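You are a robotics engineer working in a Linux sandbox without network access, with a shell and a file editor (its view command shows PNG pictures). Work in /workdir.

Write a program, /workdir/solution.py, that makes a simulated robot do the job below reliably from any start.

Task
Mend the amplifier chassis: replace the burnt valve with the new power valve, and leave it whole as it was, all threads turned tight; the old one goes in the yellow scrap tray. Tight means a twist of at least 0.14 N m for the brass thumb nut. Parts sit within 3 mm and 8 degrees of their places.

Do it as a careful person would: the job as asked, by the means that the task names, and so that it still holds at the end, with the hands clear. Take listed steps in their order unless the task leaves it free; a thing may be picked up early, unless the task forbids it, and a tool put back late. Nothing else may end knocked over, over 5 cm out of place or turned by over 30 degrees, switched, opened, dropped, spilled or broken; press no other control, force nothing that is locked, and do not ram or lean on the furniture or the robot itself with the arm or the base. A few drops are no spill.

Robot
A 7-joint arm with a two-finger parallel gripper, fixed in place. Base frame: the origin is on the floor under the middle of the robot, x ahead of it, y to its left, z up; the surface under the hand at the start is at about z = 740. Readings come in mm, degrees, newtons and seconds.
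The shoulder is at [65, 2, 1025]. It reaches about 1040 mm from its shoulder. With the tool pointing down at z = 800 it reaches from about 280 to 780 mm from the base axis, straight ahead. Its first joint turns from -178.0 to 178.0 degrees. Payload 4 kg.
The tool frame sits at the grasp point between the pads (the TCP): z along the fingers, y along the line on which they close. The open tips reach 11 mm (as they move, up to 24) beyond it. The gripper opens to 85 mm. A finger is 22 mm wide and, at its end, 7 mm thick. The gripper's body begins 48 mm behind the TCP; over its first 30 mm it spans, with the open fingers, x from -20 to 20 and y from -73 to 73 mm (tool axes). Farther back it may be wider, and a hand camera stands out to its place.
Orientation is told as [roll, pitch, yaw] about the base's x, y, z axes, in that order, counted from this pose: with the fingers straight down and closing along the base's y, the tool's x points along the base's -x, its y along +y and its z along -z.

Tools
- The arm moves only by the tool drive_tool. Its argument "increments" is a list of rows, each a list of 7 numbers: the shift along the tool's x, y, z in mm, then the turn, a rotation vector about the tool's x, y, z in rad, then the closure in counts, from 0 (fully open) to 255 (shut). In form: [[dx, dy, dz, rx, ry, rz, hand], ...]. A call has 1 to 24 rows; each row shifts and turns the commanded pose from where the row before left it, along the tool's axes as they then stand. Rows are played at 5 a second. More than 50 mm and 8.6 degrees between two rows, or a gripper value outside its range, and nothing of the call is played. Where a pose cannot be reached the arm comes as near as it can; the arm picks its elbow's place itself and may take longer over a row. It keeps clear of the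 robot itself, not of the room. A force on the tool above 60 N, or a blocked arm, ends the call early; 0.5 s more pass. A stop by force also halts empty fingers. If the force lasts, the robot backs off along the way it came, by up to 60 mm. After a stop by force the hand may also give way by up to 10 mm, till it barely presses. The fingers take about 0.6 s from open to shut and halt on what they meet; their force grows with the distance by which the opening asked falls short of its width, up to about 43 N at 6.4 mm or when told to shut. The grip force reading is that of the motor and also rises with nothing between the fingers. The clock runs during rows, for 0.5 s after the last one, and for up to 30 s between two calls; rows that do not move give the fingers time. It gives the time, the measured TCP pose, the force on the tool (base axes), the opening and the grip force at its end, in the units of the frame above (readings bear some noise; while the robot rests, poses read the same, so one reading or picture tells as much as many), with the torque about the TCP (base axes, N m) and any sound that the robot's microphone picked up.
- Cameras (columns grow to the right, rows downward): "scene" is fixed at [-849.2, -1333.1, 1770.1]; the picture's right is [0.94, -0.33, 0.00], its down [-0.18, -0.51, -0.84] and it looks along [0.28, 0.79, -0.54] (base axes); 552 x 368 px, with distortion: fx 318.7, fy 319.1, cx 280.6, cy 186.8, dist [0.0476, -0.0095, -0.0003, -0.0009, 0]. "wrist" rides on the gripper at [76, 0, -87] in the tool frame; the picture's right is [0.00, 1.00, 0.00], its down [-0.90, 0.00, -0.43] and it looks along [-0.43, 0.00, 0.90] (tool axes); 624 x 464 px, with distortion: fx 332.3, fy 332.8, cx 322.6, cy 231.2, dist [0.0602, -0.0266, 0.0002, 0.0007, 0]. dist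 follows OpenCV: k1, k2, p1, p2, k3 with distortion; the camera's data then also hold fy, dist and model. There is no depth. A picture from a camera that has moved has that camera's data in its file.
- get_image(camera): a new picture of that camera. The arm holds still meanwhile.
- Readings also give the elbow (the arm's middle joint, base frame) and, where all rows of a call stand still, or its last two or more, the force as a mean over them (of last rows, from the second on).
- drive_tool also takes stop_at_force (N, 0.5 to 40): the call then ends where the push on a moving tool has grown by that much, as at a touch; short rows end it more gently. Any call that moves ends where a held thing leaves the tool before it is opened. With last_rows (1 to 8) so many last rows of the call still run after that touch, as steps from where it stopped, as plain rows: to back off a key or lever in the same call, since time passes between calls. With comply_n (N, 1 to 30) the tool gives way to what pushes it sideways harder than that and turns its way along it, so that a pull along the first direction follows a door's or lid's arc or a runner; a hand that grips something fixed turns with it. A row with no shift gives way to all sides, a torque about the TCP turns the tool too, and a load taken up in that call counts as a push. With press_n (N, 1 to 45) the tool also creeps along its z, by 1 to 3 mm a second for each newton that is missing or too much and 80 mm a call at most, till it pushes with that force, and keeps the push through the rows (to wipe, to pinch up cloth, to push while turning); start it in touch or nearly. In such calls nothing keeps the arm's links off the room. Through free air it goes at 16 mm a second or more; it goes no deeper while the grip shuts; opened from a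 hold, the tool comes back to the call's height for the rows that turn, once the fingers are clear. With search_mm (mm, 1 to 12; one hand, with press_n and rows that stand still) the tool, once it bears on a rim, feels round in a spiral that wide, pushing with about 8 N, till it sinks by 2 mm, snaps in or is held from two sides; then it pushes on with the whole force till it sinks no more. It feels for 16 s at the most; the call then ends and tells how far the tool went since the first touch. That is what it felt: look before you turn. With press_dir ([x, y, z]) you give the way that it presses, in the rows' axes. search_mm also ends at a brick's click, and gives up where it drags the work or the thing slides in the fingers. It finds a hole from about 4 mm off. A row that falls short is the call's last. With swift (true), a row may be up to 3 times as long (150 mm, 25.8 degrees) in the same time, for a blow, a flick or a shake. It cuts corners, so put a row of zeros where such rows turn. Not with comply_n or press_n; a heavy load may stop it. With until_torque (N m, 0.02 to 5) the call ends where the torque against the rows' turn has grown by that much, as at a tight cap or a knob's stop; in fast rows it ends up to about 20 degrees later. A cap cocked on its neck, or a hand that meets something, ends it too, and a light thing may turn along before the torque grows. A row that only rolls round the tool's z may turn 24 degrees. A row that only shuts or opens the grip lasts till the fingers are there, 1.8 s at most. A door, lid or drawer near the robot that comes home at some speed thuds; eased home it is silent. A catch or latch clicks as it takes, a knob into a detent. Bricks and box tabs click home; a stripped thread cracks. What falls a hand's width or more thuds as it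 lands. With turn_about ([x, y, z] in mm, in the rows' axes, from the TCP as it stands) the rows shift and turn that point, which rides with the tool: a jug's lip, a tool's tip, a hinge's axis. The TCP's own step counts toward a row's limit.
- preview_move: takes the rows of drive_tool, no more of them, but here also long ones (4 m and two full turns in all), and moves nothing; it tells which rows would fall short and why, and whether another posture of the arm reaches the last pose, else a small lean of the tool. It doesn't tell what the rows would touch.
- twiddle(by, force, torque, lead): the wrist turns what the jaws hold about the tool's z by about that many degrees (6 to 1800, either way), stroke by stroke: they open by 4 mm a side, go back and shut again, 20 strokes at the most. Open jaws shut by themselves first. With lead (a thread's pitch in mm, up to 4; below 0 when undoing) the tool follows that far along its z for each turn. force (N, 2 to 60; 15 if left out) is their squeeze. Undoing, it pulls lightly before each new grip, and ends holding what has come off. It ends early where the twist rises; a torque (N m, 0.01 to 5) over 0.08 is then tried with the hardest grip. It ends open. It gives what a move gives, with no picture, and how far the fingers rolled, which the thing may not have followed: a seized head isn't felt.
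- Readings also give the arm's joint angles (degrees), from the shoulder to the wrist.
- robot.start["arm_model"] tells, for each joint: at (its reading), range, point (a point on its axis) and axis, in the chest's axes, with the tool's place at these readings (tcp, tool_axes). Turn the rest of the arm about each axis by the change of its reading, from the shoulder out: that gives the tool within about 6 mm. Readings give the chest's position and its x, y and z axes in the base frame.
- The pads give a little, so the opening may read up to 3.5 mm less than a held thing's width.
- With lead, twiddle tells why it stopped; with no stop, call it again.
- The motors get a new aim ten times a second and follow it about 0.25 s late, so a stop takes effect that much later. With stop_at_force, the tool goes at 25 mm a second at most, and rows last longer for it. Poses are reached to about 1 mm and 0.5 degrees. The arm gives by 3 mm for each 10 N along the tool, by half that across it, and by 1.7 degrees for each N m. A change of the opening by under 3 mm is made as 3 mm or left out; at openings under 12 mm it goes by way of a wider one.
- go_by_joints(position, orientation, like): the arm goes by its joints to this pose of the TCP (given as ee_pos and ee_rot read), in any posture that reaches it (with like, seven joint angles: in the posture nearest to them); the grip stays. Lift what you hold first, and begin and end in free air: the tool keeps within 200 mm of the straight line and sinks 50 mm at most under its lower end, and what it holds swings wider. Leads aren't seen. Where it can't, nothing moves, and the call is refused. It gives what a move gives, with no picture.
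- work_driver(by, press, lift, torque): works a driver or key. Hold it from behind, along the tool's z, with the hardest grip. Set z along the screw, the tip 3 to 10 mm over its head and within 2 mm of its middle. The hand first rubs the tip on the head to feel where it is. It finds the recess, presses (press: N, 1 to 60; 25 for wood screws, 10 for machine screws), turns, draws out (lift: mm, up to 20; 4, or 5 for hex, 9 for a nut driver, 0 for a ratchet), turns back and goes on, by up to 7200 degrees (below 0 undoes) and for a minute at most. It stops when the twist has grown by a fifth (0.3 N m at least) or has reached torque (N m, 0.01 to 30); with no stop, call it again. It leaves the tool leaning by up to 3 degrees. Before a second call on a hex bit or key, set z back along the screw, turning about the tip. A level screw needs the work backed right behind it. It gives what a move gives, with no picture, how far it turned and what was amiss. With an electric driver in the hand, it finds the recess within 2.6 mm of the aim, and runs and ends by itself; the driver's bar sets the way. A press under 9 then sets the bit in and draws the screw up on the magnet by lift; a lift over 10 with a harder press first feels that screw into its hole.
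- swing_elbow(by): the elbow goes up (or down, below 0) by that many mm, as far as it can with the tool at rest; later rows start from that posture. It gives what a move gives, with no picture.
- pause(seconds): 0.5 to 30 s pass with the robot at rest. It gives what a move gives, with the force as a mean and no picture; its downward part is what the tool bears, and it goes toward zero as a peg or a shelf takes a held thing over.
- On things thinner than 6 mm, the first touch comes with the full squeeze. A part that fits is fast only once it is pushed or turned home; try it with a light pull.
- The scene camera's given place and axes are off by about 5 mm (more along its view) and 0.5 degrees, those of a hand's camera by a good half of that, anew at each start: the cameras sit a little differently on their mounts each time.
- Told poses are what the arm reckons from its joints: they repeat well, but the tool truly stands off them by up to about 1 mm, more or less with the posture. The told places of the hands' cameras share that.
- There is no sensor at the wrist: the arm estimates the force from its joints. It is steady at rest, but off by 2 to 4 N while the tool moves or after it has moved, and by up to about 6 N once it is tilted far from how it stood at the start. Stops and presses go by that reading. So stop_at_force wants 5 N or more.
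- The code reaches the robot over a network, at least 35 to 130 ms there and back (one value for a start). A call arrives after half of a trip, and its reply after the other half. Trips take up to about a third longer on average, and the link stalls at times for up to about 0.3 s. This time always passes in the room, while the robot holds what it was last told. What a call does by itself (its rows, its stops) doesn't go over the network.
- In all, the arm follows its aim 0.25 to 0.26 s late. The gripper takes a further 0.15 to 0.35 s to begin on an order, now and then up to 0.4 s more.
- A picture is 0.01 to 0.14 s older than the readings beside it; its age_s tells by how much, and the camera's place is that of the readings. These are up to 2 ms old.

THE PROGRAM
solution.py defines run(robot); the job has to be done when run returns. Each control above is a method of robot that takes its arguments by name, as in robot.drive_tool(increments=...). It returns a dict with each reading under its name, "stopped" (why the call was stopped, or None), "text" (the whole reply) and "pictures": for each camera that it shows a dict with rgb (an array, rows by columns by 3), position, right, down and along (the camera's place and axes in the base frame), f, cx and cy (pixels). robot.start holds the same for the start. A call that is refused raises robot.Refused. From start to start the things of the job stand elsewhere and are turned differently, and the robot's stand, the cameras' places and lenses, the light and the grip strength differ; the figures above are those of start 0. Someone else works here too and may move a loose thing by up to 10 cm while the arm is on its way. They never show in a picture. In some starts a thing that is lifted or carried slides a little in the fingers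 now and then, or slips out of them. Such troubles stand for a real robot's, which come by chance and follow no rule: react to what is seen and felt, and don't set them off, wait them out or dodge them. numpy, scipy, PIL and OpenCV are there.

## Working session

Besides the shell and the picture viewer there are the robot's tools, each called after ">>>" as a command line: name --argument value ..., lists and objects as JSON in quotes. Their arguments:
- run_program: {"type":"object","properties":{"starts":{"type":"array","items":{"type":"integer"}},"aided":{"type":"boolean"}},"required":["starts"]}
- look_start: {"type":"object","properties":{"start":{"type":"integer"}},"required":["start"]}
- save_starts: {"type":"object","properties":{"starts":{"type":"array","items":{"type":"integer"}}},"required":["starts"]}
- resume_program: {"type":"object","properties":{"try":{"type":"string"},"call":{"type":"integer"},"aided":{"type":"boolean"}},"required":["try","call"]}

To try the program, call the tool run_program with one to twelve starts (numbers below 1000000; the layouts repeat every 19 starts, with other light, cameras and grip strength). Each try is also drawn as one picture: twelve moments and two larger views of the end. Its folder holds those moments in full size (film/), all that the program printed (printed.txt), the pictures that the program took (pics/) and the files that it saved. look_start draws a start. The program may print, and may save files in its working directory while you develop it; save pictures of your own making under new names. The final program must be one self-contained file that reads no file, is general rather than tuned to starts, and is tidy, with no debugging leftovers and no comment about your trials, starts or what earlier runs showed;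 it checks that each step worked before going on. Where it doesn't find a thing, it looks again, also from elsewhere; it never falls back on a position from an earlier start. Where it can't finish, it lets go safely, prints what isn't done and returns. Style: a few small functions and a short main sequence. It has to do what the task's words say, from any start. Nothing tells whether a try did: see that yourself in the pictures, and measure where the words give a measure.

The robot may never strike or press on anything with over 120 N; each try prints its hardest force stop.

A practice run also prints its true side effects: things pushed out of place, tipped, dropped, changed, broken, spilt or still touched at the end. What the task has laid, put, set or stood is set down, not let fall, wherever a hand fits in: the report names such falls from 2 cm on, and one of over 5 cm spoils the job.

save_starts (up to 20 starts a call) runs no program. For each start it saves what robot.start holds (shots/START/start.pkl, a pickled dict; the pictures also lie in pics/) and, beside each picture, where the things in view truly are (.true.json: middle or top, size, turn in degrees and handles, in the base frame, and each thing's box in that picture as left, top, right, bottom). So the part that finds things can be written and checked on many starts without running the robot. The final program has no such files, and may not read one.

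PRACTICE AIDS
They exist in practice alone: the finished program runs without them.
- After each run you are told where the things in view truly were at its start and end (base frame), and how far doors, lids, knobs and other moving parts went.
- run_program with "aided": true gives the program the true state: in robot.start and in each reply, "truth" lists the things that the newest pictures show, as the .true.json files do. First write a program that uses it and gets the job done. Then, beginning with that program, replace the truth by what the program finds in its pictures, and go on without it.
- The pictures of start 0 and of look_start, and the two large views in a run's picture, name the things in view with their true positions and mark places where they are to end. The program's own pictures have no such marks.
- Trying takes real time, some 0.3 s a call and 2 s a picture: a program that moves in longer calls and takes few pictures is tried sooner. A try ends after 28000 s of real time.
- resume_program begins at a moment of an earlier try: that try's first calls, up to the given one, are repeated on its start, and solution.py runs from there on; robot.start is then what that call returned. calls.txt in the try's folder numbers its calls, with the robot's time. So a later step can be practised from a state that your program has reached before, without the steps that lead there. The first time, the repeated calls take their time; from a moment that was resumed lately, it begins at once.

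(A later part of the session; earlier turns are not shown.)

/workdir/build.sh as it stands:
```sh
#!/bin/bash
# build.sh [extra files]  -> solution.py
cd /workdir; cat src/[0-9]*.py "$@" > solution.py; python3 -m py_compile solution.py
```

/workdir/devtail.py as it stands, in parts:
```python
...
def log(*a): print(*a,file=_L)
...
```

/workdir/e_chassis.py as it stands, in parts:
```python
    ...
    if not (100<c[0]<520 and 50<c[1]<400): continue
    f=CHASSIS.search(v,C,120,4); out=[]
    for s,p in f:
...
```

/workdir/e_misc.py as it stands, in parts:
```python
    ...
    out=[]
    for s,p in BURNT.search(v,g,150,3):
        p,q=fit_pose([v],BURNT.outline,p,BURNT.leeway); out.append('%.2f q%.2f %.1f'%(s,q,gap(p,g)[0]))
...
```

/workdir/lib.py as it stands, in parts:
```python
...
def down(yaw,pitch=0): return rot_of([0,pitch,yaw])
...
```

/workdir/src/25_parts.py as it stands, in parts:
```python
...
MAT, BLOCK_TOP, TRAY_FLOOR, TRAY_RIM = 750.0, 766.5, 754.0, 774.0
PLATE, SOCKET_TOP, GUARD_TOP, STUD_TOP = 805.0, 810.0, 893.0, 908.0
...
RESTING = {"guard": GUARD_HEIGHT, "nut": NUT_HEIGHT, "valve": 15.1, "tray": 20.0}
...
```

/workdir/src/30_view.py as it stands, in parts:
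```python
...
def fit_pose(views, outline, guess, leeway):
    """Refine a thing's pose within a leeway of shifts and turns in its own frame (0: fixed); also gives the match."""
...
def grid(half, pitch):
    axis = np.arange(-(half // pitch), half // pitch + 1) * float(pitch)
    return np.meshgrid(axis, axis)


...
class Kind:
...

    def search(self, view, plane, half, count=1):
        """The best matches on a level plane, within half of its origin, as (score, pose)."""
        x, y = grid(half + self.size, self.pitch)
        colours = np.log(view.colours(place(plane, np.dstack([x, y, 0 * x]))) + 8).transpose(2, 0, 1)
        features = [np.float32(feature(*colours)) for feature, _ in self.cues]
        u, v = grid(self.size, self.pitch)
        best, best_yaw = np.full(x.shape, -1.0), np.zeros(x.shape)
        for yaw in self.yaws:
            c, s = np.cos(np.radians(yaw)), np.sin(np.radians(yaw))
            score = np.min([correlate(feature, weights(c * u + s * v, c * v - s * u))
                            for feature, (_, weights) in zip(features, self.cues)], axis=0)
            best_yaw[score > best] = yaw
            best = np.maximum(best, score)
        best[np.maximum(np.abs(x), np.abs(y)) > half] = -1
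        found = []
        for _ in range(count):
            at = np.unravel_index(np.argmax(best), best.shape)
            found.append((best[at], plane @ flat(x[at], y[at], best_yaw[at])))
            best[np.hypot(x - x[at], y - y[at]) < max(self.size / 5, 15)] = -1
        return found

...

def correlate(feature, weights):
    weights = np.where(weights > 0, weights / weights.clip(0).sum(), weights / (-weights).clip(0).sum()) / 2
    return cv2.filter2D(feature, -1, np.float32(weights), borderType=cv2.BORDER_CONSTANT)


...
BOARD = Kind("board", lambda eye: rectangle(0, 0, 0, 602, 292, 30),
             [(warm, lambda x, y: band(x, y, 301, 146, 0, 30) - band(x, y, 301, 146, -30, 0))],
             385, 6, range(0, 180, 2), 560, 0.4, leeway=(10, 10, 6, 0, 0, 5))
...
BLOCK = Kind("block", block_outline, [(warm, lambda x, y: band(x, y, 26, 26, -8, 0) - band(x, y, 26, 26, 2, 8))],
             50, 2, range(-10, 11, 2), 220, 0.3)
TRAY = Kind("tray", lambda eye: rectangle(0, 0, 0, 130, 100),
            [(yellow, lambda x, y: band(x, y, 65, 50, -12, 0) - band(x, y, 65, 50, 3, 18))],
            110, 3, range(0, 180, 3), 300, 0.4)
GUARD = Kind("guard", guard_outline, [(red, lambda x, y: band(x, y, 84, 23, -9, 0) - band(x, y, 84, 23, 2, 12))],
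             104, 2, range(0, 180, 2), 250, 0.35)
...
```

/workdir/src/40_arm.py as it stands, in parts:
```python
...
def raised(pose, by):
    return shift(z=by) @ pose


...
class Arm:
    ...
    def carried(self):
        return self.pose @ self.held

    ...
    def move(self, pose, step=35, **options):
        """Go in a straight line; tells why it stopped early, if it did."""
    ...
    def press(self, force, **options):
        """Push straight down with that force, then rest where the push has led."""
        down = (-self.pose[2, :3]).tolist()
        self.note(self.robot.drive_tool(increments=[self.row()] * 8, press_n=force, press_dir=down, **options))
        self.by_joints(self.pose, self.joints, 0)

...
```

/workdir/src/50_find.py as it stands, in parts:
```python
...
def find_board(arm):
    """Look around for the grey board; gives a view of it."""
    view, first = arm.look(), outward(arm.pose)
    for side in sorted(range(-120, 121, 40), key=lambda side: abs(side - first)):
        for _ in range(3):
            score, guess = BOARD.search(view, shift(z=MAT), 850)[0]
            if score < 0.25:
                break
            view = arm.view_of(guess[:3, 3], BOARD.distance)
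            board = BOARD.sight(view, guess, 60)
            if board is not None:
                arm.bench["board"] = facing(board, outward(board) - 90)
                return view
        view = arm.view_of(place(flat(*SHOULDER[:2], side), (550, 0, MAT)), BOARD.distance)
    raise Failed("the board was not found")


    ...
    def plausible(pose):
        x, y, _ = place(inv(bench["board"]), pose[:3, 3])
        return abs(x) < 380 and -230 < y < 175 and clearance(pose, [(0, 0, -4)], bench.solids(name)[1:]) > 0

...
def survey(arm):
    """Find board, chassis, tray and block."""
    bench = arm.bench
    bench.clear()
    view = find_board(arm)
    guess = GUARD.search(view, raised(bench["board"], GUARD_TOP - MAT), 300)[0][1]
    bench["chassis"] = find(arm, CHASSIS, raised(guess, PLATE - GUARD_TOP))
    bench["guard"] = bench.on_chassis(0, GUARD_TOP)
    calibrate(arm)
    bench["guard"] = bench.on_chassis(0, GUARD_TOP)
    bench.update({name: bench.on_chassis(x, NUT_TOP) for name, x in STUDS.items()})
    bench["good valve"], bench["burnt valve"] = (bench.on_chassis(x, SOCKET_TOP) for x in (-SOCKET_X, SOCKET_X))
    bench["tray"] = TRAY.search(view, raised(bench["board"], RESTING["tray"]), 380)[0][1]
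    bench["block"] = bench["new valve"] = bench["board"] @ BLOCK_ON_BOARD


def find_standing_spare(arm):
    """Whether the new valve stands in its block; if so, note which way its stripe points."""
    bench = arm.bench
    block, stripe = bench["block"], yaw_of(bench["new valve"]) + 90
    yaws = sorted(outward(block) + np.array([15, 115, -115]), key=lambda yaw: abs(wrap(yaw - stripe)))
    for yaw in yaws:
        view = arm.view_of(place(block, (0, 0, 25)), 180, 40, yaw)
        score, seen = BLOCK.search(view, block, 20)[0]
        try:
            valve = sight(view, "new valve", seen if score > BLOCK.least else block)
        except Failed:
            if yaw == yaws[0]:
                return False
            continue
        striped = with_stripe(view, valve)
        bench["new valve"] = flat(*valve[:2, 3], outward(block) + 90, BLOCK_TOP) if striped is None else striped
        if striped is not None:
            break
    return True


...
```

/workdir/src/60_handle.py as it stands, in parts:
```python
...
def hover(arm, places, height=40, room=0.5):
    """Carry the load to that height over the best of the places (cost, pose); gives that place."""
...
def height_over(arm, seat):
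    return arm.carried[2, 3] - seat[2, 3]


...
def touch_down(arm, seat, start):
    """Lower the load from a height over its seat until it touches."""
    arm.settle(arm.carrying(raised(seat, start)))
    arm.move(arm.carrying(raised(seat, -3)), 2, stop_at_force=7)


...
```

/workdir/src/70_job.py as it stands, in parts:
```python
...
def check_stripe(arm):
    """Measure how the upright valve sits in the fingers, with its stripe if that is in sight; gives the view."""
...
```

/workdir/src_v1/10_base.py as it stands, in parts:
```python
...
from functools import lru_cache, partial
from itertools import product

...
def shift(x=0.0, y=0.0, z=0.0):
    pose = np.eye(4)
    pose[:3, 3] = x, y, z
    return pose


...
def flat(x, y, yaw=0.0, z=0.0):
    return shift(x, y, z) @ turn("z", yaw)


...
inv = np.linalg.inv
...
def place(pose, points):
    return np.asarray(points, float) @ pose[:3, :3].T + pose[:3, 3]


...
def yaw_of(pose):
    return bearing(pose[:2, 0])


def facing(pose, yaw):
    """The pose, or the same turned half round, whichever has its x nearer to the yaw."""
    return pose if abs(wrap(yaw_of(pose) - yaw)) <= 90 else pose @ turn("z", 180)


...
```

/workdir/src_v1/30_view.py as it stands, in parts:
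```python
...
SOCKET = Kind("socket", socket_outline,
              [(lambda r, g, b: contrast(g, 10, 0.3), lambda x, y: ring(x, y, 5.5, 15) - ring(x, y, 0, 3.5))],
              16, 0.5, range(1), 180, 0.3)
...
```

```bash
cd /workdir && cat > edit.py <<'E'
def sub(p,a,b,n=1):
    p=F.get(p,p); s=open(p).read(); assert a in s,(p,a); open(p,'w').write(s.replace(a,b) if n==0 else s.replace(a,b,n))
def cut(p,a,b,new):
    p=F.get(p,p); s=open(p).read(); i=s.index(a); j=s.index(b,i) if b else len(s); open(p,'w').write(s[:i]+new+s[j:])
F=dict(B='src/10_base.py',R='src/20_hand.py',P='src/25_parts.py',V='src/30_view.py',A='src/40_arm.py',F='src/50_find.py',H='src/60_handle.py',J='src/70_job.py')
E
python3 - <<'E'
from edit import *
cut('V','    def search(self','        x, y = grid(half','''    def search(self, view, plane, half):
        """The matches on a level plane, within half of its origin, as (score, pose) from the best one down."""
''')
cut('V','        found = []\n','def correlate','''        while True:
            at = np.unravel_index(np.argmax(best), best.shape)
            yield best[at], plane @ flat(x[at], y[at], best_yaw[at])
            best[np.hypot(x - x[at], y - y[at]) < max(self.size / 5, 15)] = -1

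    def sight(self, view, guess, half, plausible=lambda pose: True):
        """The thing's pose within half of the guess and level with it, or None."""
        matches = takewhile(lambda match: match[0] > self.least, self.search(view, guess, half))
        best, most = None, 0
        for score, pose in islice((match for match in matches if plausible(match[1])), 4):
            pose = facing(pose, yaw_of(guess)) if self.yaws.stop == 180 else pose
            pose, quality = fit_pose([view], self.outline, pose, self.leeway)
            pose[2, 3] = guess[2, 3]
            if quality > self.quality and score + quality > most:
                best, most = pose, score + quality
        return best


''')
sub('B','from itertools import product','from itertools import islice, product, takewhile')
sub('F','BOARD.search(view, shift(z=MAT), 850)[0]','next(BOARD.search(view, shift(z=MAT), 850))')
sub('F','guess = GUARD.search(view, raised(bench["board"], GUARD_TOP - MAT), 300)[0][1]','_, guess = next(GUARD.search(view, raised(bench["board"], GUARD_TOP - MAT), 300))')
sub('F','bench["tray"] = TRAY.search(view, raised(bench["board"], RESTING["tray"]), 380)[0][1]','_, bench["tray"] = next(TRAY.search(view, raised(bench["board"], RESTING["tray"]), 380))')
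sub('F','BLOCK.search(view, block, 20)[0]','next(BLOCK.search(view, block, 20))')
E
sed -i 's/f=CHASSIS.search(v,C,120,4)/f=list(islice(CHASSIS.search(v,C,120),4))/' e_chassis.py; sed -i 's/BURNT.search(v,g,150,3)/islice(BURNT.search(v,g,150),3)/' e_misc.py; cat mock.py
```

```text
import sys,time,json
from dev import *
exec(compile(''.join(open(f).read() for f in sorted(glob.glob('/workdir/src/[0-9]*.py'))),'solution.py','exec'))
W={}
AX={1:-177,3:-5,6:120,8:-57,13:-1,16:5,17:-38}
def world(i,stripe=0,flipdome=0):
    t=things(i); b=true_board(i)
    if 'amplifier board' in t: c,y=t['amplifier board'][0]; b=flat(*c[:2],y)
    if i==6: b=flat(*place(flat(437,469,-47),(-200,-122,0))[:2],-47)
    b=raised(b,MAT); W.clear(); W['board']=b; W['block']=b@BLOCK_ON_BOARD
    c,y=t['red valve guard'][0]; W['chassis']=flat(*c[:2],y,PLATE)
    c,y=t['yellow scrap tray inside'][0]; W['tray']=flat(*c[:2],y,770)
    c,y=t['spare'][0]
    W['new valve']=flat(*W['block'][:2,3],y,BLOCK_TOP) if c[2]>780 else flat(*c[:2],AX.get(i,y+85+190*flipdome),765.1)@LYING@turn('z',stripe)
class Robot:
    class Refused(Exception): pass
    def __init__(s,i):
        st=pickle.load(open(f'shots/{i}/start.pkl','rb')); s.start=st; s.cmd=tool_of(st['ee_pos'],st['ee_rot']); s.w=85.3; s.q=np.array(st['joint angles']); s.t=0; s.n=0; s.shut=21
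    def reply(s,stopped=None,**k):
        s.n+=1
        return dict(ee_pos=s.cmd[:3,3].tolist(),ee_rot=Rotation.from_matrix((s.cmd@DOWN)[:3,:3]).as_euler('xyz',degrees=True),gripper_width=s.w,stopped=stopped,**{'joint angles':s.q,'fingers rolled':10},**k)
    def drive_tool(s,increments,stop_at_force=None,**o):
        assert len(increments)<=24; json.dumps(increments)
        for r in increments:
            assert norm(r[:3])<=50 and (np.degrees(norm(r[3:6]))<=8.6 or (norm(r[:5])<1e-9 and np.degrees(abs(r[5]))<=24)) and 0<=r[6]<=255,r
            new=s.cmd@twist(np.r_[r[:3],np.degrees(r[3:6])])
            qs=joint_angles([new],np.arange(-60,61,10))[:,0]; ok=np.all((qs>JOINT_LOW)&(qs<JOINT_HIGH),axis=1)
            if not ok.any(): print('   SHORT',new[:3,3]); return s.reply('fell short')
            d=np.where(ok,np.abs(np.nan_to_num(qs)-s.q).max(1),1e9)
            if d.min()>60: print('   JUMP',s.q,qs[d.argmin()])
            s.q=qs[d.argmin()]; s.cmd=new; s.t+=.2
            s.w=85.3*(1-r[6]/255) if r[6]<255 else s.shut
        s.t+=.5
        if stop_at_force and ARM.load: s.cmd=raised(s.cmd,3)
        return s.reply()
    def go_by_joints(s,position,orientation,like):
        json.dumps([position,orientation,like])
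        s.cmd=tool_of(position,orientation); s.t+=np.abs(s.q-like).max()/20+.5; s.q=np.array(like); return s.reply()
    def twiddle(s,by,**o):
        json.dumps([by,o]); s.t+=25; s.w=21 if by<0 else 31
        return s.reply('it has come off' if by<0 else 'the torque')
class V:
    def __init__(s,arm): s.camera=arm.pose@CAMERA
Arm.look=lambda self:V(self)
_hold,_rel,_reach=Arm.hold,Arm.release,reach_for
HELD=[None]
def hold(self,name,pose):
    if name=='new valve' and self.load is None: HELD[0]=inv(self.pose)@W[name]
    _hold(self,name,pose)
def rel(self):
    n=self.load
    if n=='new valve': W[n]=self.pose@HELD[0]
    p=place(inv(W['board']),self.carried[:3,3]); OUT.append(f'put {n.split()[0]}({p[0]:.0f},{p[1]:.0f})t{np.degrees(np.arccos(-self.pose[2,2])):.0f}')
    _rel(self)
def reach_for(arm,name,grasps):
    arm.robot.shut=WIDTH[kind_of(name)]; _reach(arm,name,grasps)
    if 'valve' in name:
        g=inv(arm.bench[name])@arm.pose; OUT.append(f'take {name.split()[0]} lean{np.degrees(np.arccos(-g[2,2])):.0f} tilt{np.degrees(np.arccos(-arm.pose[2,2])):.0f}')
Arm.hold,Arm.release=hold,rel
def find(arm,kind,guess,plausible=lambda p:True):
    arm.view_of(guess[:3,3],kind.distance)
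    if kind is SPARE: v=W['new valve']; guess=flat(*place(v,(0,0,31))[:2],bearing(v[:2,2]),765.1)
    if not plausible(guess): print('   IMPLAUSIBLE',kind.name)
    return guess
def sight(view,name,pose,held=False):
    if name=='new valve' and not held and is_upright(pose) and not is_upright(W[name]): raise Failed('x')
    return pose
def with_stripe(view,valve):
    v=ARM.pose@HELD[0] if ARM.load else W['new valve']
    return flat(*valve[:2,3],yaw_of(v),valve[2,3]) if abs(wrap(bearing(place(inv(v),view.camera[:3,3]))+90))<65 else None
Kind.search=lambda self,view,guess,half,count=1:[(1,guess)]
Kind.sight=lambda self,view,guess,half,plausible=None:guess
def fit_pose(views,outline,guess,*a): return guess,1
def survey(arm):
    b=arm.bench; arm.view_of(W['board'][:3,3],560)
    for n in ('board','tray','block','chassis'): b[n]=W[n]
    b['new valve']=b['block']; b['guard']=b.on_chassis(0,GUARD_TOP); find(arm,CHASSIS,b['chassis'])
    near=min((b.on_chassis(x,NUT_TOP) for x in STUDS.values()),key=lambda p:norm(p[:2,3]))
    for side,height in ((60,140),(60,55),(-60,55),(-120,110)): arm.travel(shift(*near[:3,3])@shift(z=height)@hand(outward(near)+side))
    b.update({name:b.on_chassis(x,NUT_TOP) for name,x in STUDS.items()})
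    b['good valve'],b['burnt valve']=(b.on_chassis(x,SOCKET_TOP) for x in (-SOCKET_X,SOCKET_X))
def tell_valves_apart(arm): arm.view_of(arm.bench.on_chassis(0,GUARD_TOP)[:3,3],200)
_init=Arm.__init__
def init(self,*a):
    global ARM
    _init(self,*a); ARM=self
Arm.__init__=init
if __name__=='__main__':
  for a in sys.argv[1:]:
    i,stripe,fl=(list(map(int,a.split(',')))+[0,0])[:3]
    world(i,stripe,fl); r=Robot(i); OUT=[]; t0=time.time()
    try: run(r)
    except Failed as e: OUT.append('FAILED '+str(e))
    print(a,f'sim {r.t:.0f} calls {r.n} cpu {time.time()-t0:.0f}',' | '.join(OUT if len(OUT)<16 else OUT[:7]+OUT[-1:]),flush=True)
```

```bash
cd /workdir && sed -i 's/^Arm.look=lambda self:V(self)/Arm.look=lambda self,past_load=False:V(self)/; s/^Kind.search=.*/Kind.search=lambda self,view,guess,half:iter([(1,guess)])/' mock.py && (python3 mock.py 0 1 2 3 4 5 6 7 8 9 > m1.txt 2>&1 &) ; python3 mock.py 10 11 12 13 14 15 16 17 18 > m2.txt 2>&1; sleep 45; cut -c1-110 m1.txt m2.txt
```

```text
The amplifier is mended.
0 sim 606 calls 198 cpu 33 put left(80,30)t0 | put right(60,-90)t0 | put guard(40,90)t0 | take burnt lean45 ti
The amplifier is mended.
1 sim 644 calls 221 cpu 36 take new lean55 tilt38 | put new(205,60)t55 | put left(-180,-90)t0 | put right(-240
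/workdir/mock.py:53: RuntimeWarning: invalid value encountered in arccos
  p=place(inv(W['board']),self.carried[:3,3]); OUT.append(f'put {n.split()[0]}({p[0]:.0f},{p[1]:.0f})t{np.degr
The amplifier is mended.
2 sim 585 calls 199 cpu 32 put left(100,30)t0 | put right(100,-70)t0 | put guard(60,90)t0 | take burnt lean45 
The amplifier is mended.
3 sim 747 calls 276 cpu 44 take new lean104 tilt16 | put new(-189,-90)t12 | take new lean45 tilt47 | put new(2
The amplifier is mended.
4 sim 601 calls 191 cpu 32 put left(140,30)t0 | put right(-120,-90)t0 | put guard(20,-90)t0 | take burnt lean4
The amplifier is mended.
5 sim 614 calls 225 cpu 42 take new lean92 tilt10 | put new(-193,25)t0 | take new lean45 tilt47 | put new(205,
The amplifier is mended.
6 sim 662 calls 234 cpu 41 take new lean92 tilt10 | put new(69,90)t0 | take new lean45 tilt47 | put new(205,60
The amplifier is mended.
7 sim 578 calls 194 cpu 31 put left(-240,-90)t0 | put right(-260,-30)t0 | put guard(40,-110)t0 | take burnt le
The amplifier is mended.
8 sim 653 calls 229 cpu 41 take new lean92 tilt20 | put new(53,-75)t0 | take new lean45 tilt47 | put new(205,6
The amplifier is mended.
9 sim 677 calls 240 cpu 45 take new lean104 tilt12 | put new(105,77)t12 | take new lean45 tilt47 | put new(205
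/workdir/mock.py:53: RuntimeWarning: invalid value encountered in arccos
  p=place(inv(W['board']),self.carried[:3,3]); OUT.append(f'put {n.split()[0]}({p[0]:.0f},{p[1]:.0f})t{np.degr
The amplifier is mended.
10 sim 562 calls 192 cpu 31 put left(40,-90)tnan | put right(100,-70)t0 | put guard(-220,50)t0 | take burnt le
The amplifier is mended.
11 sim 680 calls 237 cpu 41 take new lean72 tilt22 | put new(9,-90)t20 | take new lean45 tilt47 | put new(205,
The amplifier is mended.
12 sim 647 calls 233 cpu 40 take new lean92 tilt0 | put new(-260,-39)t0 | take new lean45 tilt47 | put new(205
The amplifier is mended.
13 sim 668 calls 234 cpu 34 take new lean92 tilt25 | put new(45,-43)t0 | take new lean45 tilt47 | put new(205,
The amplifier is mended.
14 sim 670 calls 239 cpu 42 take new lean104 tilt16 | put new(-189,90)t12 | take new lean45 tilt47 | put new(2
The amplifier is mended.
15 sim 695 calls 238 cpu 43 take new lean92 tilt10 | put new(87,-55)t0 | take new lean45 tilt47 | put new(205,
The amplifier is mended.
16 sim 670 calls 234 cpu 36 take new lean92 tilt25 | put new(107,-75)t0 | take new lean45 tilt47 | put new(205
The amplifier is mended.
17 sim 673 calls 235 cpu 49 take new lean72 tilt22 | put new(85,57)t20 | take new lean45 tilt47 | put new(205,
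The amplifier is mended.
18 sim 643 calls 219 cpu 39 take new lean45 tilt47 | put new(205,60)t45 | put left(40,-90)t0 | put right(100,-
```

```bash
cd /workdir && (cat devtail.py; cat <<'E'
_plug=plug_in
def plug_in(arm):
    socket=arm.bench.socket(); hover(arm,[(0,socket)])
    if not getattr(arm,'tested',0):
        arm.tested=1
        for dx,dy in ((0,.8),(0,0),(0,1.6),(.9,.8),(-.9,.8)):
            seen=SOCKET.sight(check_stripe(arm),socket,10)
            touch_down(arm,seen@flat(dx,dy),17); a=place(inv(seen),arm.carried[:3,3]); b=None
            if height_over(arm,seen)<12.5:
                arm.press(25); b=place(inv(seen),arm.carried[:3,3])
            log('PLUG',dx,dy,'touch',a,'end',b)
            arm.move(raised(arm.pose,40-height_over(arm,seen)),4)
    return _plug(arm)
E
) > dev_plug.py && ./build.sh dev_plug.py
```

```text
(no output)
```

>>> run_program --starts '[116,119,121,123,124,125,126,128,129,132,118,130]' --aided true

```text
start 116: the program ran to its end; ended at 922 s after 294 calls; force stops 0; side effects: none; picture: runs/020_start116/film.png
truly, at the start (base frame, mm): amplifier chassis middle [313.0, -285.0, 829.0], turned -157.0 degrees; red valve guard middle [305.0, -264.0, 885.0], turned -157.0 degrees; power valve middle [330.0, -253.0, 841.0], turned -157.0 degrees; power valve middle [162.0, -557.0, 798.0], turned -133.0 degrees; brass thumb nut middle [369.0, -237.0, 900.0], turned -157.0 degrees; brass thumb nut middle [240.0, -291.0, 900.0], turned -157.0 degrees; burnt valve middle [279.0, -275.0, 841.0], turned -157.0 degrees; yellow scrap tray inside top [51.0, -478.0, 754.0], turned -133.0 degrees; yellow scrap tray middle [51.0, -478.0, 762.0], turned -133.0 degrees
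truly, at the end (base frame, mm): amplifier chassis middle [314.0, -285.0, 829.0], turned -157.0 degrees; red valve guard middle [305.0, -264.0, 885.0], turned -157.0 degrees; power valve middle [331.0, -253.0, 841.0], turned -157.0 degrees; power valve middle [279.0, -275.0, 841.0], turned -157.0 degrees; brass thumb nut middle [370.0, -237.0, 900.0], turned 130.0 degrees; brass thumb nut middle [240.0, -291.0, 900.0], turned -81.0 degrees; burnt valve middle [52.0, -479.0, 769.0], turned 115.0 degrees; yellow scrap tray inside top [51.0, -479.0, 754.0], turned -133.0 degrees; amplifier board middle [257.0, -366.0, 753.0], turned -133.0 degrees; yellow scrap tray middle [51.0, -479.0, 762.0], turned -133.0 degrees; amplifier leaflet middle [446.0, -570.0, 873.0], turned -136.0 degrees
truly, parts that move: brown carton right bottom flap turns from 90 (shut) to 0 (open) degrees: 1 at the start, 1 to 1 on the way, 1 at the end
Trouble: the right nut slipped out of the fingers.
The amplifier is mended.

start 119: the program ran to its end; ended at 903 s after 352 calls; force stops 0; side effects: none; picture: runs/020_start119/film.png
truly, at the start (base frame, mm): amplifier chassis middle [580.0, -130.0, 829.0], turned -48.0 degrees; red valve guard middle [563.0, -145.0, 885.0], turned -48.0 degrees; power valve middle [544.0, -124.0, 841.0], turned -48.0 degrees; power valve middle [699.0, -377.0, 765.0], turned -26.0 degrees; brass thumb nut middle [516.0, -93.0, 900.0], turned -48.0 degrees; brass thumb nut middle [610.0, -196.0, 900.0], turned -48.0 degrees; burnt valve middle [582.0, -165.0, 841.0], turned -48.0 degrees; yellow scrap tray inside top [513.0, -372.0, 754.0], turned -89.0 degrees; yellow scrap tray middle [513.0, -372.0, 762.0], turned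 -89.0 degrees
truly, at the end (base frame, mm): amplifier chassis middle [581.0, -130.0, 829.0], turned -48.0 degrees; red valve guard middle [564.0, -144.0, 885.0], turned -48.0 degrees; power valve middle [545.0, -124.0, 841.0], turned -48.0 degrees; power valve middle [581.0, -167.0, 842.0], turned -48.0 degrees; brass thumb nut middle [517.0, -93.0, 900.0], turned -114.0 degrees; brass thumb nut middle [494.0, 32.0, 756.0], turned -2.0 degrees; burnt valve middle [515.0, -366.0, 769.0], turned -10.0 degrees; yellow scrap tray inside top [513.0, -372.0, 754.0], turned -89.0 degrees; amplifier board middle [586.0, -149.0, 753.0], turned -89.0 degrees
Trouble: the right nut is not where it should be.
Trouble: the right nut is not where it should be.
Trouble: the right nut is not where it should be.
Trouble: the right nut is not where it should be.
Not done: tighten the right nut.

start 121: the program ran to its end; ended at 574 s after 223 calls; force stops 0; side effects: none; picture: runs/020_start121/film.png
truly, at the start (base frame, mm): amplifier chassis middle [318.0, -514.0, 829.0], turned -110.0 degrees; red valve guard middle [296.0, -506.0, 885.0], turned -110.0 degrees; power valve middle [306.0, -480.0, 841.0], turned -110.0 degrees; power valve middle [168.0, -760.0, 798.0], turned -133.0 degrees; brass thumb nut middle [321.0, -440.0, 900.0], turned -110.0 degrees; brass thumb nut middle [272.0, -572.0, 900.0], turned -110.0 degrees; burnt valve middle [287.0, -532.0, 841.0], turned -110.0 degrees; yellow scrap tray inside top [57.0, -681.0, 754.0], turned -133.0 degrees
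truly, at the end (base frame, mm): amplifier chassis middle [318.0, -515.0, 829.0], turned -110.0 degrees; red valve guard middle [297.0, -506.0, 885.0], turned -110.0 degrees; power valve middle [306.0, -480.0, 841.0], turned -110.0 degrees; power valve middle [287.0, -533.0, 841.0], turned -110.0 degrees; brass thumb nut middle [373.0, -321.0, 756.0], turned 111.0 degrees; brass thumb nut middle [416.0, -362.0, 756.0], turned 54.0 degrees; burnt valve middle [61.0, -679.0, 769.0], turned -31.0 degrees; yellow scrap tray inside top [58.0, -681.0, 754.0], turned -133.0 degrees; amplifier board middle [263.0, -569.0, 753.0], turned -133.0 degrees; amplifier leaflet middle [527.0, -705.0, 873.0], turned -132.0 degrees
truly, parts that move: brown carton left bottom flap turns from 90 (shut) to 0 (open) degrees: -1.1 at the start, -1.1 to -1.1 on the way, -1.1 at the end; brown carton right bottom flap turns from 90 (shut) to 0 (open) degrees: 1 at the start, 1 to 1 on the way, 1 at the end
Trouble: the left nut is not where it should be.
Trouble: the left nut is not where it should be.
Trouble: no place for the left nut is in reach.
Trouble: no place for the left nut is in reach.
Not done: tighten the left nut; tighten the right nut.

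start 123: the program ran to its end; ended at 973 s after 347 calls; force stops 0; side effects: none; picture: runs/020_start123/film.png
truly, at the start (base frame, mm): amplifier chassis middle [388.0, 383.0, 829.0], turned -28.0 degrees; red valve guard middle [378.0, 363.0, 885.0], turned -28.0 degrees; power valve middle [353.0, 376.0, 841.0], turned -28.0 degrees; power valve middle [725.0, 301.0, 765.0], turned -5.0 degrees; brass thumb nut middle [316.0, 396.0, 900.0], turned -28.0 degrees; brass thumb nut middle [440.0, 331.0, 900.0], turned -28.0 degrees; burnt valve middle [402.0, 350.0, 841.0], turned -28.0 degrees; yellow scrap tray inside top [584.0, 168.0, 754.0], turned -42.0 degrees
truly, at the end (base frame, mm): amplifier chassis middle [389.0, 384.0, 829.0], turned -28.0 degrees; red valve guard middle [378.0, 364.0, 885.0], turned -27.0 degrees; power valve middle [353.0, 377.0, 841.0], turned -28.0 degrees; power valve middle [403.0, 350.0, 841.0], turned -28.0 degrees; brass thumb nut middle [316.0, 396.0, 900.0], turned -8.0 degrees; brass thumb nut middle [440.0, 331.0, 900.0], turned -9.0 degrees; burnt valve middle [583.0, 170.0, 769.0], turned -161.0 degrees; yellow scrap tray inside top [585.0, 168.0, 754.0], turned -42.0 degrees; amplifier board middle [468.0, 372.0, 753.0], turned -42.0 degrees; yellow scrap tray middle [585.0, 168.0, 762.0], turned -42.0 degrees; amplifier leaflet middle [698.0, 542.0, 873.0], turned -45.0 degrees
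truly, parts that move: brown carton right bottom flap turns from 90 (shut) to 0 (open) degrees: 1 at the start, 1 to 1 on the way, 1 at the end; brown carton left bottom flap turns from 90 (shut) to 0 (open) degrees: -1.1 at the start, -1.1 to -1.1 on the way, -1.1 at the end; brown carton front bottom flap turns from 90 (shut) to 0 (open) degrees: 0.2 at the start, 0.2 to 0.2 on the way, 0.2 at the end
The amplifier is mended.

start 124: the program ran to its end; ended at 817 s after 386 calls; force stops 0; side effects: none; picture: runs/020_start124/film.png
truly, at the start (base frame, mm): amplifier chassis middle [546.0, 173.0, 829.0], turned 7.0 degrees; red valve guard middle [549.0, 151.0, 885.0], turned 7.0 degrees; power valve middle [521.0, 148.0, 841.0], turned 7.0 degrees; power valve middle [775.0, 25.0, 798.0], turned -46.0 degrees; brass thumb nut middle [479.0, 143.0, 900.0], turned 7.0 degrees; brass thumb nut middle [618.0, 159.0, 900.0], turned 7.0 degrees; burnt valve middle [576.0, 154.0, 841.0], turned 7.0 degrees; yellow scrap tray inside top [691.0, -82.0, 754.0], turned -46.0 degrees
truly, at the end (base frame, mm): amplifier chassis middle [548.0, 174.0, 829.0], turned 7.0 degrees; red valve guard middle [420.0, 275.0, 765.0], turned 41.0 degrees; power valve middle [523.0, 148.0, 841.0], turned 7.0 degrees; power valve middle [578.0, 155.0, 841.0], turned 7.0 degrees; brass thumb nut middle [496.0, 323.0, 758.0], turned 154.0 degrees; burnt valve middle [694.0, -76.0, 769.0], turned 35.0 degrees; yellow scrap tray inside top [691.0, -82.0, 754.0], turned -46.0 degrees; amplifier board middle [589.0, 130.0, 753.0], turned -46.0 degrees; amplifier leaflet middle [754.0, 361.0, 873.0], turned -49.0 degrees
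truly, parts that move: brown carton right bottom flap turns from 90 (shut) to 0 (open) degrees: 1 at the start, 1 to 1 on the way, 1 at the end; brown carton front bottom flap turns from 90 (shut) to 0 (open) degrees: 0.2 at the start, 0.2 to 0.2 on the way, 0.2 at the end
Trouble: the new valve does not go into its socket.
Trouble: the new valve does not go into its socket.
Trouble: the guard slipped out of the fingers.
Trouble: the guard is out of reach.
Trouble: the guard is out of reach.
Trouble: the guard is out of reach.
Not done: put the guard back; tighten the left nut; tighten the right nut.

start 125: the program ran to its end; ended at 780 s after 317 calls; force stops 0; side effects: none; picture: runs/020_start125/film.png
truly, at the start (base frame, mm): amplifier chassis middle [503.0, 378.0, 829.0], turned -28.0 degrees; red valve guard middle [493.0, 358.0, 885.0], turned -28.0 degrees; power valve middle [468.0, 371.0, 841.0], turned -28.0 degrees; power valve middle [771.0, 251.0, 765.0], turned -152.0 degrees; brass thumb nut middle [554.0, 325.0, 900.0], turned -28.0 degrees; burnt valve middle [517.0, 345.0, 841.0], turned -28.0 degrees; yellow scrap tray inside top [634.0, 95.0, 754.0], turned -46.0 degrees
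truly, at the end (base frame, mm): amplifier chassis middle [504.0, 378.0, 829.0], turned -28.0 degrees; red valve guard middle [329.0, 464.0, 759.0], turned -130.0 degrees; power valve middle [468.0, 371.0, 841.0], turned -28.0 degrees; power valve middle [517.0, 344.0, 841.0], turned -28.0 degrees; brass thumb nut middle [465.0, 245.0, 756.0], turned -38.0 degrees; brass thumb nut middle [564.0, 202.0, 756.0], turned -27.0 degrees; burnt valve middle [634.0, 95.0, 769.0], turned 44.0 degrees; yellow scrap tray inside top [634.0, 95.0, 754.0], turned -46.0 degrees; amplifier board middle [532.0, 306.0, 753.0], turned -46.0 degrees
Trouble: the guard slipped out of the fingers.
Trouble: the guard is out of reach.
Trouble: the guard is out of reach.
Trouble: the guard is out of reach.
Not done: put the guard back; tighten the left nut; tighten the right nut.

start 126: the program ran to its end; ended at 1115 s after 309 calls; force stops 0; side effects: none; picture: runs/020_start126/film.png
truly, at the start (base frame, mm): amplifier chassis middle [309.0, 468.0, 829.0], turned -54.0 degrees; red valve guard middle [290.0, 454.0, 885.0], turned -54.0 degrees; power valve middle [274.0, 477.0, 841.0], turned -54.0 degrees; power valve middle [585.0, 317.0, 765.0], turned -3.0 degrees; brass thumb nut middle [249.0, 511.0, 900.0], turned -54.0 degrees; brass thumb nut middle [332.0, 398.0, 900.0], turned -54.0 degrees; burnt valve middle [307.0, 432.0, 841.0], turned -54.0 degrees; yellow scrap tray inside top [446.0, 194.0, 754.0], turned -46.0 degrees
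truly, at the end (base frame, mm): amplifier chassis middle [309.0, 468.0, 829.0], turned -54.0 degrees; red valve guard middle [292.0, 455.0, 885.0], turned -54.0 degrees; power valve middle [275.0, 478.0, 841.0], turned -54.0 degrees; power valve middle [307.0, 432.0, 841.0], turned -54.0 degrees; brass thumb nut middle [347.0, 277.0, 756.0], turned 125.0 degrees; brass thumb nut middle [435.0, 331.0, 756.0], turned 66.0 degrees; burnt valve middle [446.0, 197.0, 769.0], turned 59.0 degrees; yellow scrap tray inside top [446.0, 194.0, 754.0], turned -46.0 degrees; yellow scrap tray middle [446.0, 194.0, 762.0], turned -46.0 degrees; amplifier board middle [347.0, 407.0, 753.0], turned -46.0 degrees; amplifier leaflet middle [531.0, 641.0, 873.0], turned -40.0 degrees
truly, parts that move: brown carton right bottom flap turns from 90 (shut) to 0 (open) degrees: 1 at the start, 1 to 1 on the way, 1 at the end; brown carton left bottom flap turns from 90 (shut) to 0 (open) degrees: -1.1 at the start, -1.1 to -1.1 on the way, -1.1 at the end
Trouble: the right nut does not come off.
Trouble: the left nut is not where it should be.
Trouble: the left nut is not where it should be.
Trouble: the left nut is not where it should be.
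Trouble: the left nut is not where it should be.
Not done: tighten the left nut; tighten the right nut.

start 128: the program ran to its end; ended at 228 s after 105 calls; force stops 0; side effects: none; picture: runs/020_start128/film.png
truly, at the start (base frame, mm): amplifier chassis middle [510.0, -198.0, 829.0], turned -101.0 degrees; red valve guard middle [488.0, -194.0, 885.0], turned -101.0 degrees; power valve middle [493.0, -166.0, 841.0], turned -101.0 degrees; power valve middle [636.0, -454.0, 765.0], turned -147.0 degrees; brass thumb nut middle [502.0, -125.0, 900.0], turned -101.0 degrees; brass thumb nut middle [474.0, -262.0, 900.0], turned -101.0 degrees; burnt valve middle [482.0, -221.0, 841.0], turned -101.0 degrees; yellow scrap tray inside top [425.0, -432.0, 754.0], turned -90.0 degrees; amplifier board middle [500.0, -210.0, 753.0], turned -90.0 degrees
truly, at the end (base frame, mm): amplifier chassis middle [510.0, -198.0, 829.0], turned -101.0 degrees; red valve guard middle [488.0, -194.0, 885.0], turned -101.0 degrees; power valve middle [493.0, -166.0, 841.0], turned -101.0 degrees; power valve middle [502.0, -386.0, 765.0], turned -150.0 degrees; brass thumb nut middle [474.0, -262.0, 900.0], turned -101.0 degrees; burnt valve middle [482.0, -221.0, 841.0], turned -101.0 degrees; yellow scrap tray inside top [425.0, -432.0, 754.0], turned -90.0 degrees; yellow scrap tray middle [425.0, -432.0, 762.0], turned -90.0 degrees; amplifier board middle [500.0, -210.0, 753.0], turned -90.0 degrees; amplifier leaflet middle [784.0, -164.0, 873.0], turned -95.0 degrees
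truly, parts that move: brown carton right bottom flap turns from 90 (shut) to 0 (open) degrees: 1 at the start, 1 to 1 on the way, 1 at the end
Trouble: the new valve is not where it should be.
Trouble: the new valve is not where it should be.
Trouble: the new valve slipped out of the fingers.
Trouble: the new valve is out of reach.
Not done: stand the new valve ready; take off the left nut; take off the right nut; take off the guard; find the burnt valve; put the burnt valve in the tray; plug in the new valve; put the guard back; tighten the left nut; tighten the right nut.

start 129: the program ran to its end; ended at 659 s after 268 calls; force stops 0; side effects: none; picture: runs/020_start129/film.png
truly, at the start (base frame, mm): amplifier chassis middle [624.0, 257.0, 829.0], turned -44.0 degrees; red valve guard middle [608.0, 241.0, 885.0], turned -44.0 degrees; power valve middle [588.0, 260.0, 841.0], turned -44.0 degrees; power valve middle [761.0, -99.0, 765.0], turned -1.0 degrees; brass thumb nut middle [558.0, 289.0, 900.0], turned -44.0 degrees; brass thumb nut middle [659.0, 192.0, 900.0], turned -44.0 degrees; burnt valve middle [628.0, 221.0, 841.0], turned -44.0 degrees; yellow scrap tray inside top [561.0, -89.0, 754.0], turned -89.0 degrees
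truly, at the end (base frame, mm): amplifier chassis middle [625.0, 257.0, 829.0], turned -44.0 degrees; red valve guard middle [609.0, 241.0, 885.0], turned -44.0 degrees; power valve middle [589.0, 259.0, 841.0], turned -44.0 degrees; power valve middle [630.0, 221.0, 841.0], turned -44.0 degrees; brass thumb nut middle [564.0, 114.0, 756.0], turned -99.0 degrees; brass thumb nut middle [524.0, 154.0, 756.0], turned -52.0 degrees; burnt valve middle [566.0, -93.0, 769.0], turned 171.0 degrees; yellow scrap tray inside top [561.0, -89.0, 754.0], turned -89.0 degrees; amplifier board middle [633.0, 134.0, 753.0], turned -89.0 degrees; yellow scrap tray middle [561.0, -89.0, 762.0], turned -89.0 degrees; amplifier leaflet middle [937.0, 143.0, 873.0], turned -84.0 degrees
Trouble: the left nut is not where it should be.
Trouble: the left nut is not where it should be.
Trouble: the left nut is not where it should be.
Trouble: the left nut is not where it should be.
Not done: tighten the left nut; tighten the right nut.

start 132: the program ran to its end; ended at 924 s after 352 calls; force stops 0; side effects: none; picture: runs/020_start132/film.png
truly, at the start (base frame, mm): amplifier chassis middle [401.0, -477.0, 829.0], turned -123.0 degrees; red valve guard middle [382.0, -465.0, 885.0], turned -123.0 degrees; power valve middle [398.0, -441.0, 841.0], turned -123.0 degrees; power valve middle [268.0, -738.0, 765.0], turned 45.0 degrees; brass thumb nut middle [420.0, -406.0, 900.0], turned -123.0 degrees; burnt valve middle [367.0, -488.0, 841.0], turned -123.0 degrees; yellow scrap tray inside top [136.0, -586.0, 754.0], turned -137.0 degrees
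truly, at the end (base frame, mm): amplifier chassis middle [402.0, -478.0, 829.0], turned -123.0 degrees; red valve guard middle [383.0, -465.0, 885.0], turned -123.0 degrees; power valve middle [398.0, -442.0, 841.0], turned -123.0 degrees; power valve middle [368.0, -489.0, 841.0], turned -123.0 degrees; brass thumb nut middle [216.0, -495.0, 756.0], turned 154.0 degrees; burnt valve middle [143.0, -591.0, 769.0], turned -57.0 degrees; yellow scrap tray inside top [137.0, -587.0, 754.0], turned -137.0 degrees; yellow scrap tray middle [137.0, -587.0, 762.0], turned -137.0 degrees; amplifier board middle [350.0, -490.0, 753.0], turned -137.0 degrees; amplifier leaflet middle [537.0, -719.0, 873.0], turned -135.0 degrees
truly, parts that move: brown carton right bottom flap turns from 90 (shut) to 0 (open) degrees: 1 at the start, 1 to 1 on the way, 1 at the end; brown carton left bottom flap turns from 90 (shut) to 0 (open) degrees: -1.1 at the start, -1.1 to -1.1 on the way, -1.1 at the end
Trouble: the right nut is not where it should be.
Trouble: the right nut is not where it should be.
Trouble: the right nut is not where it should be.
Trouble: the right nut is not where it should be.
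Not done: tighten the right nut.

start 118: the program ran to its end; ended at 639 s after 245 calls; force stops 0; side effects: none; picture: runs/020_start118/film.png
truly, at the start (base frame, mm): amplifier chassis middle [471.0, -506.0, 829.0], turned -178.0 degrees; red valve guard middle [470.0, -484.0, 885.0], turned -178.0 degrees; power valve middle [498.0, -482.0, 841.0], turned -178.0 degrees; power valve middle [223.0, -514.0, 798.0], turned -180.0 degrees; brass thumb nut middle [540.0, -481.0, 900.0], turned -178.0 degrees; burnt valve middle [442.0, -485.0, 841.0], turned -178.0 degrees; yellow scrap tray inside top [205.0, -379.0, 754.0], turned -180.0 degrees; yellow scrap tray middle [205.0, -379.0, 762.0], turned -180.0 degrees
truly, at the end (base frame, mm): amplifier chassis middle [472.0, -507.0, 829.0], turned -178.0 degrees; red valve guard middle [470.0, -485.0, 885.0], turned -178.0 degrees; power valve middle [499.0, -483.0, 841.0], turned -178.0 degrees; power valve middle [443.0, -483.0, 842.0], turned -178.0 degrees; brass thumb nut middle [335.0, -383.0, 756.0], turned 1.0 degrees; brass thumb nut middle [296.0, -464.0, 756.0], turned 140.0 degrees; burnt valve middle [204.0, -375.0, 769.0], turned 110.0 degrees; yellow scrap tray inside top [206.0, -379.0, 754.0], turned -180.0 degrees; yellow scrap tray middle [206.0, -379.0, 762.0], turned -180.0 degrees; amplifier board middle [428.0, -454.0, 753.0], turned -180.0 degrees; amplifier leaflet middle [447.0, -726.0, 873.0], turned -179.0 degrees
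Trouble: the guard is not where it should be.
Trouble: the left nut is not where it should be.
Trouble: the left nut is not where it should be.
Trouble: the left nut is not where it should be.
Trouble: the left nut is not where it should be.
Not done: tighten the left nut; tighten the right nut.

start 130: the program ran to its end; ended at 1011 s after 362 calls; force stops 0; side effects: none; picture: runs/020_start130/film.png
truly, at the start (base frame, mm): amplifier chassis middle [547.0, -414.0, 829.0], turned -97.0 degrees; red valve guard middle [525.0, -412.0, 885.0], turned -97.0 degrees; power valve middle [528.0, -384.0, 841.0], turned -97.0 degrees; power valve middle [408.0, -757.0, 765.0], turned 88.0 degrees; burnt valve middle [521.0, -440.0, 841.0], turned -97.0 degrees; yellow scrap tray inside top [278.0, -606.0, 754.0], turned -135.0 degrees
truly, at the end (base frame, mm): amplifier chassis middle [547.0, -415.0, 829.0], turned -97.0 degrees; red valve guard middle [525.0, -412.0, 885.0], turned -97.0 degrees; power valve middle [528.0, -384.0, 841.0], turned -97.0 degrees; power valve middle [521.0, -440.0, 841.0], turned -97.0 degrees; brass thumb nut middle [533.0, -343.0, 900.0], turned -127.0 degrees; brass thumb nut middle [516.0, -482.0, 900.0], turned -102.0 degrees; burnt valve middle [273.0, -611.0, 769.0], turned -26.0 degrees; yellow scrap tray inside top [278.0, -606.0, 754.0], turned -135.0 degrees; amplifier board middle [488.0, -502.0, 753.0], turned -135.0 degrees; amplifier leaflet middle [749.0, -649.0, 873.0], turned -129.0 degrees; yellow scrap tray middle [278.0, -606.0, 762.0], turned -135.0 degrees
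truly, parts that move: brown carton right bottom flap turns from 90 (shut) to 0 (open) degrees: 1 at the start, 1 to 1 on the way, 1 at the end; brown carton left bottom flap turns from 90 (shut) to 0 (open) degrees: -1.1 at the start, -1.1 to -1.1 on the way, -1.1 at the end
Trouble: the fingers met something on their way to the guard.
The amplifier is mended.
```

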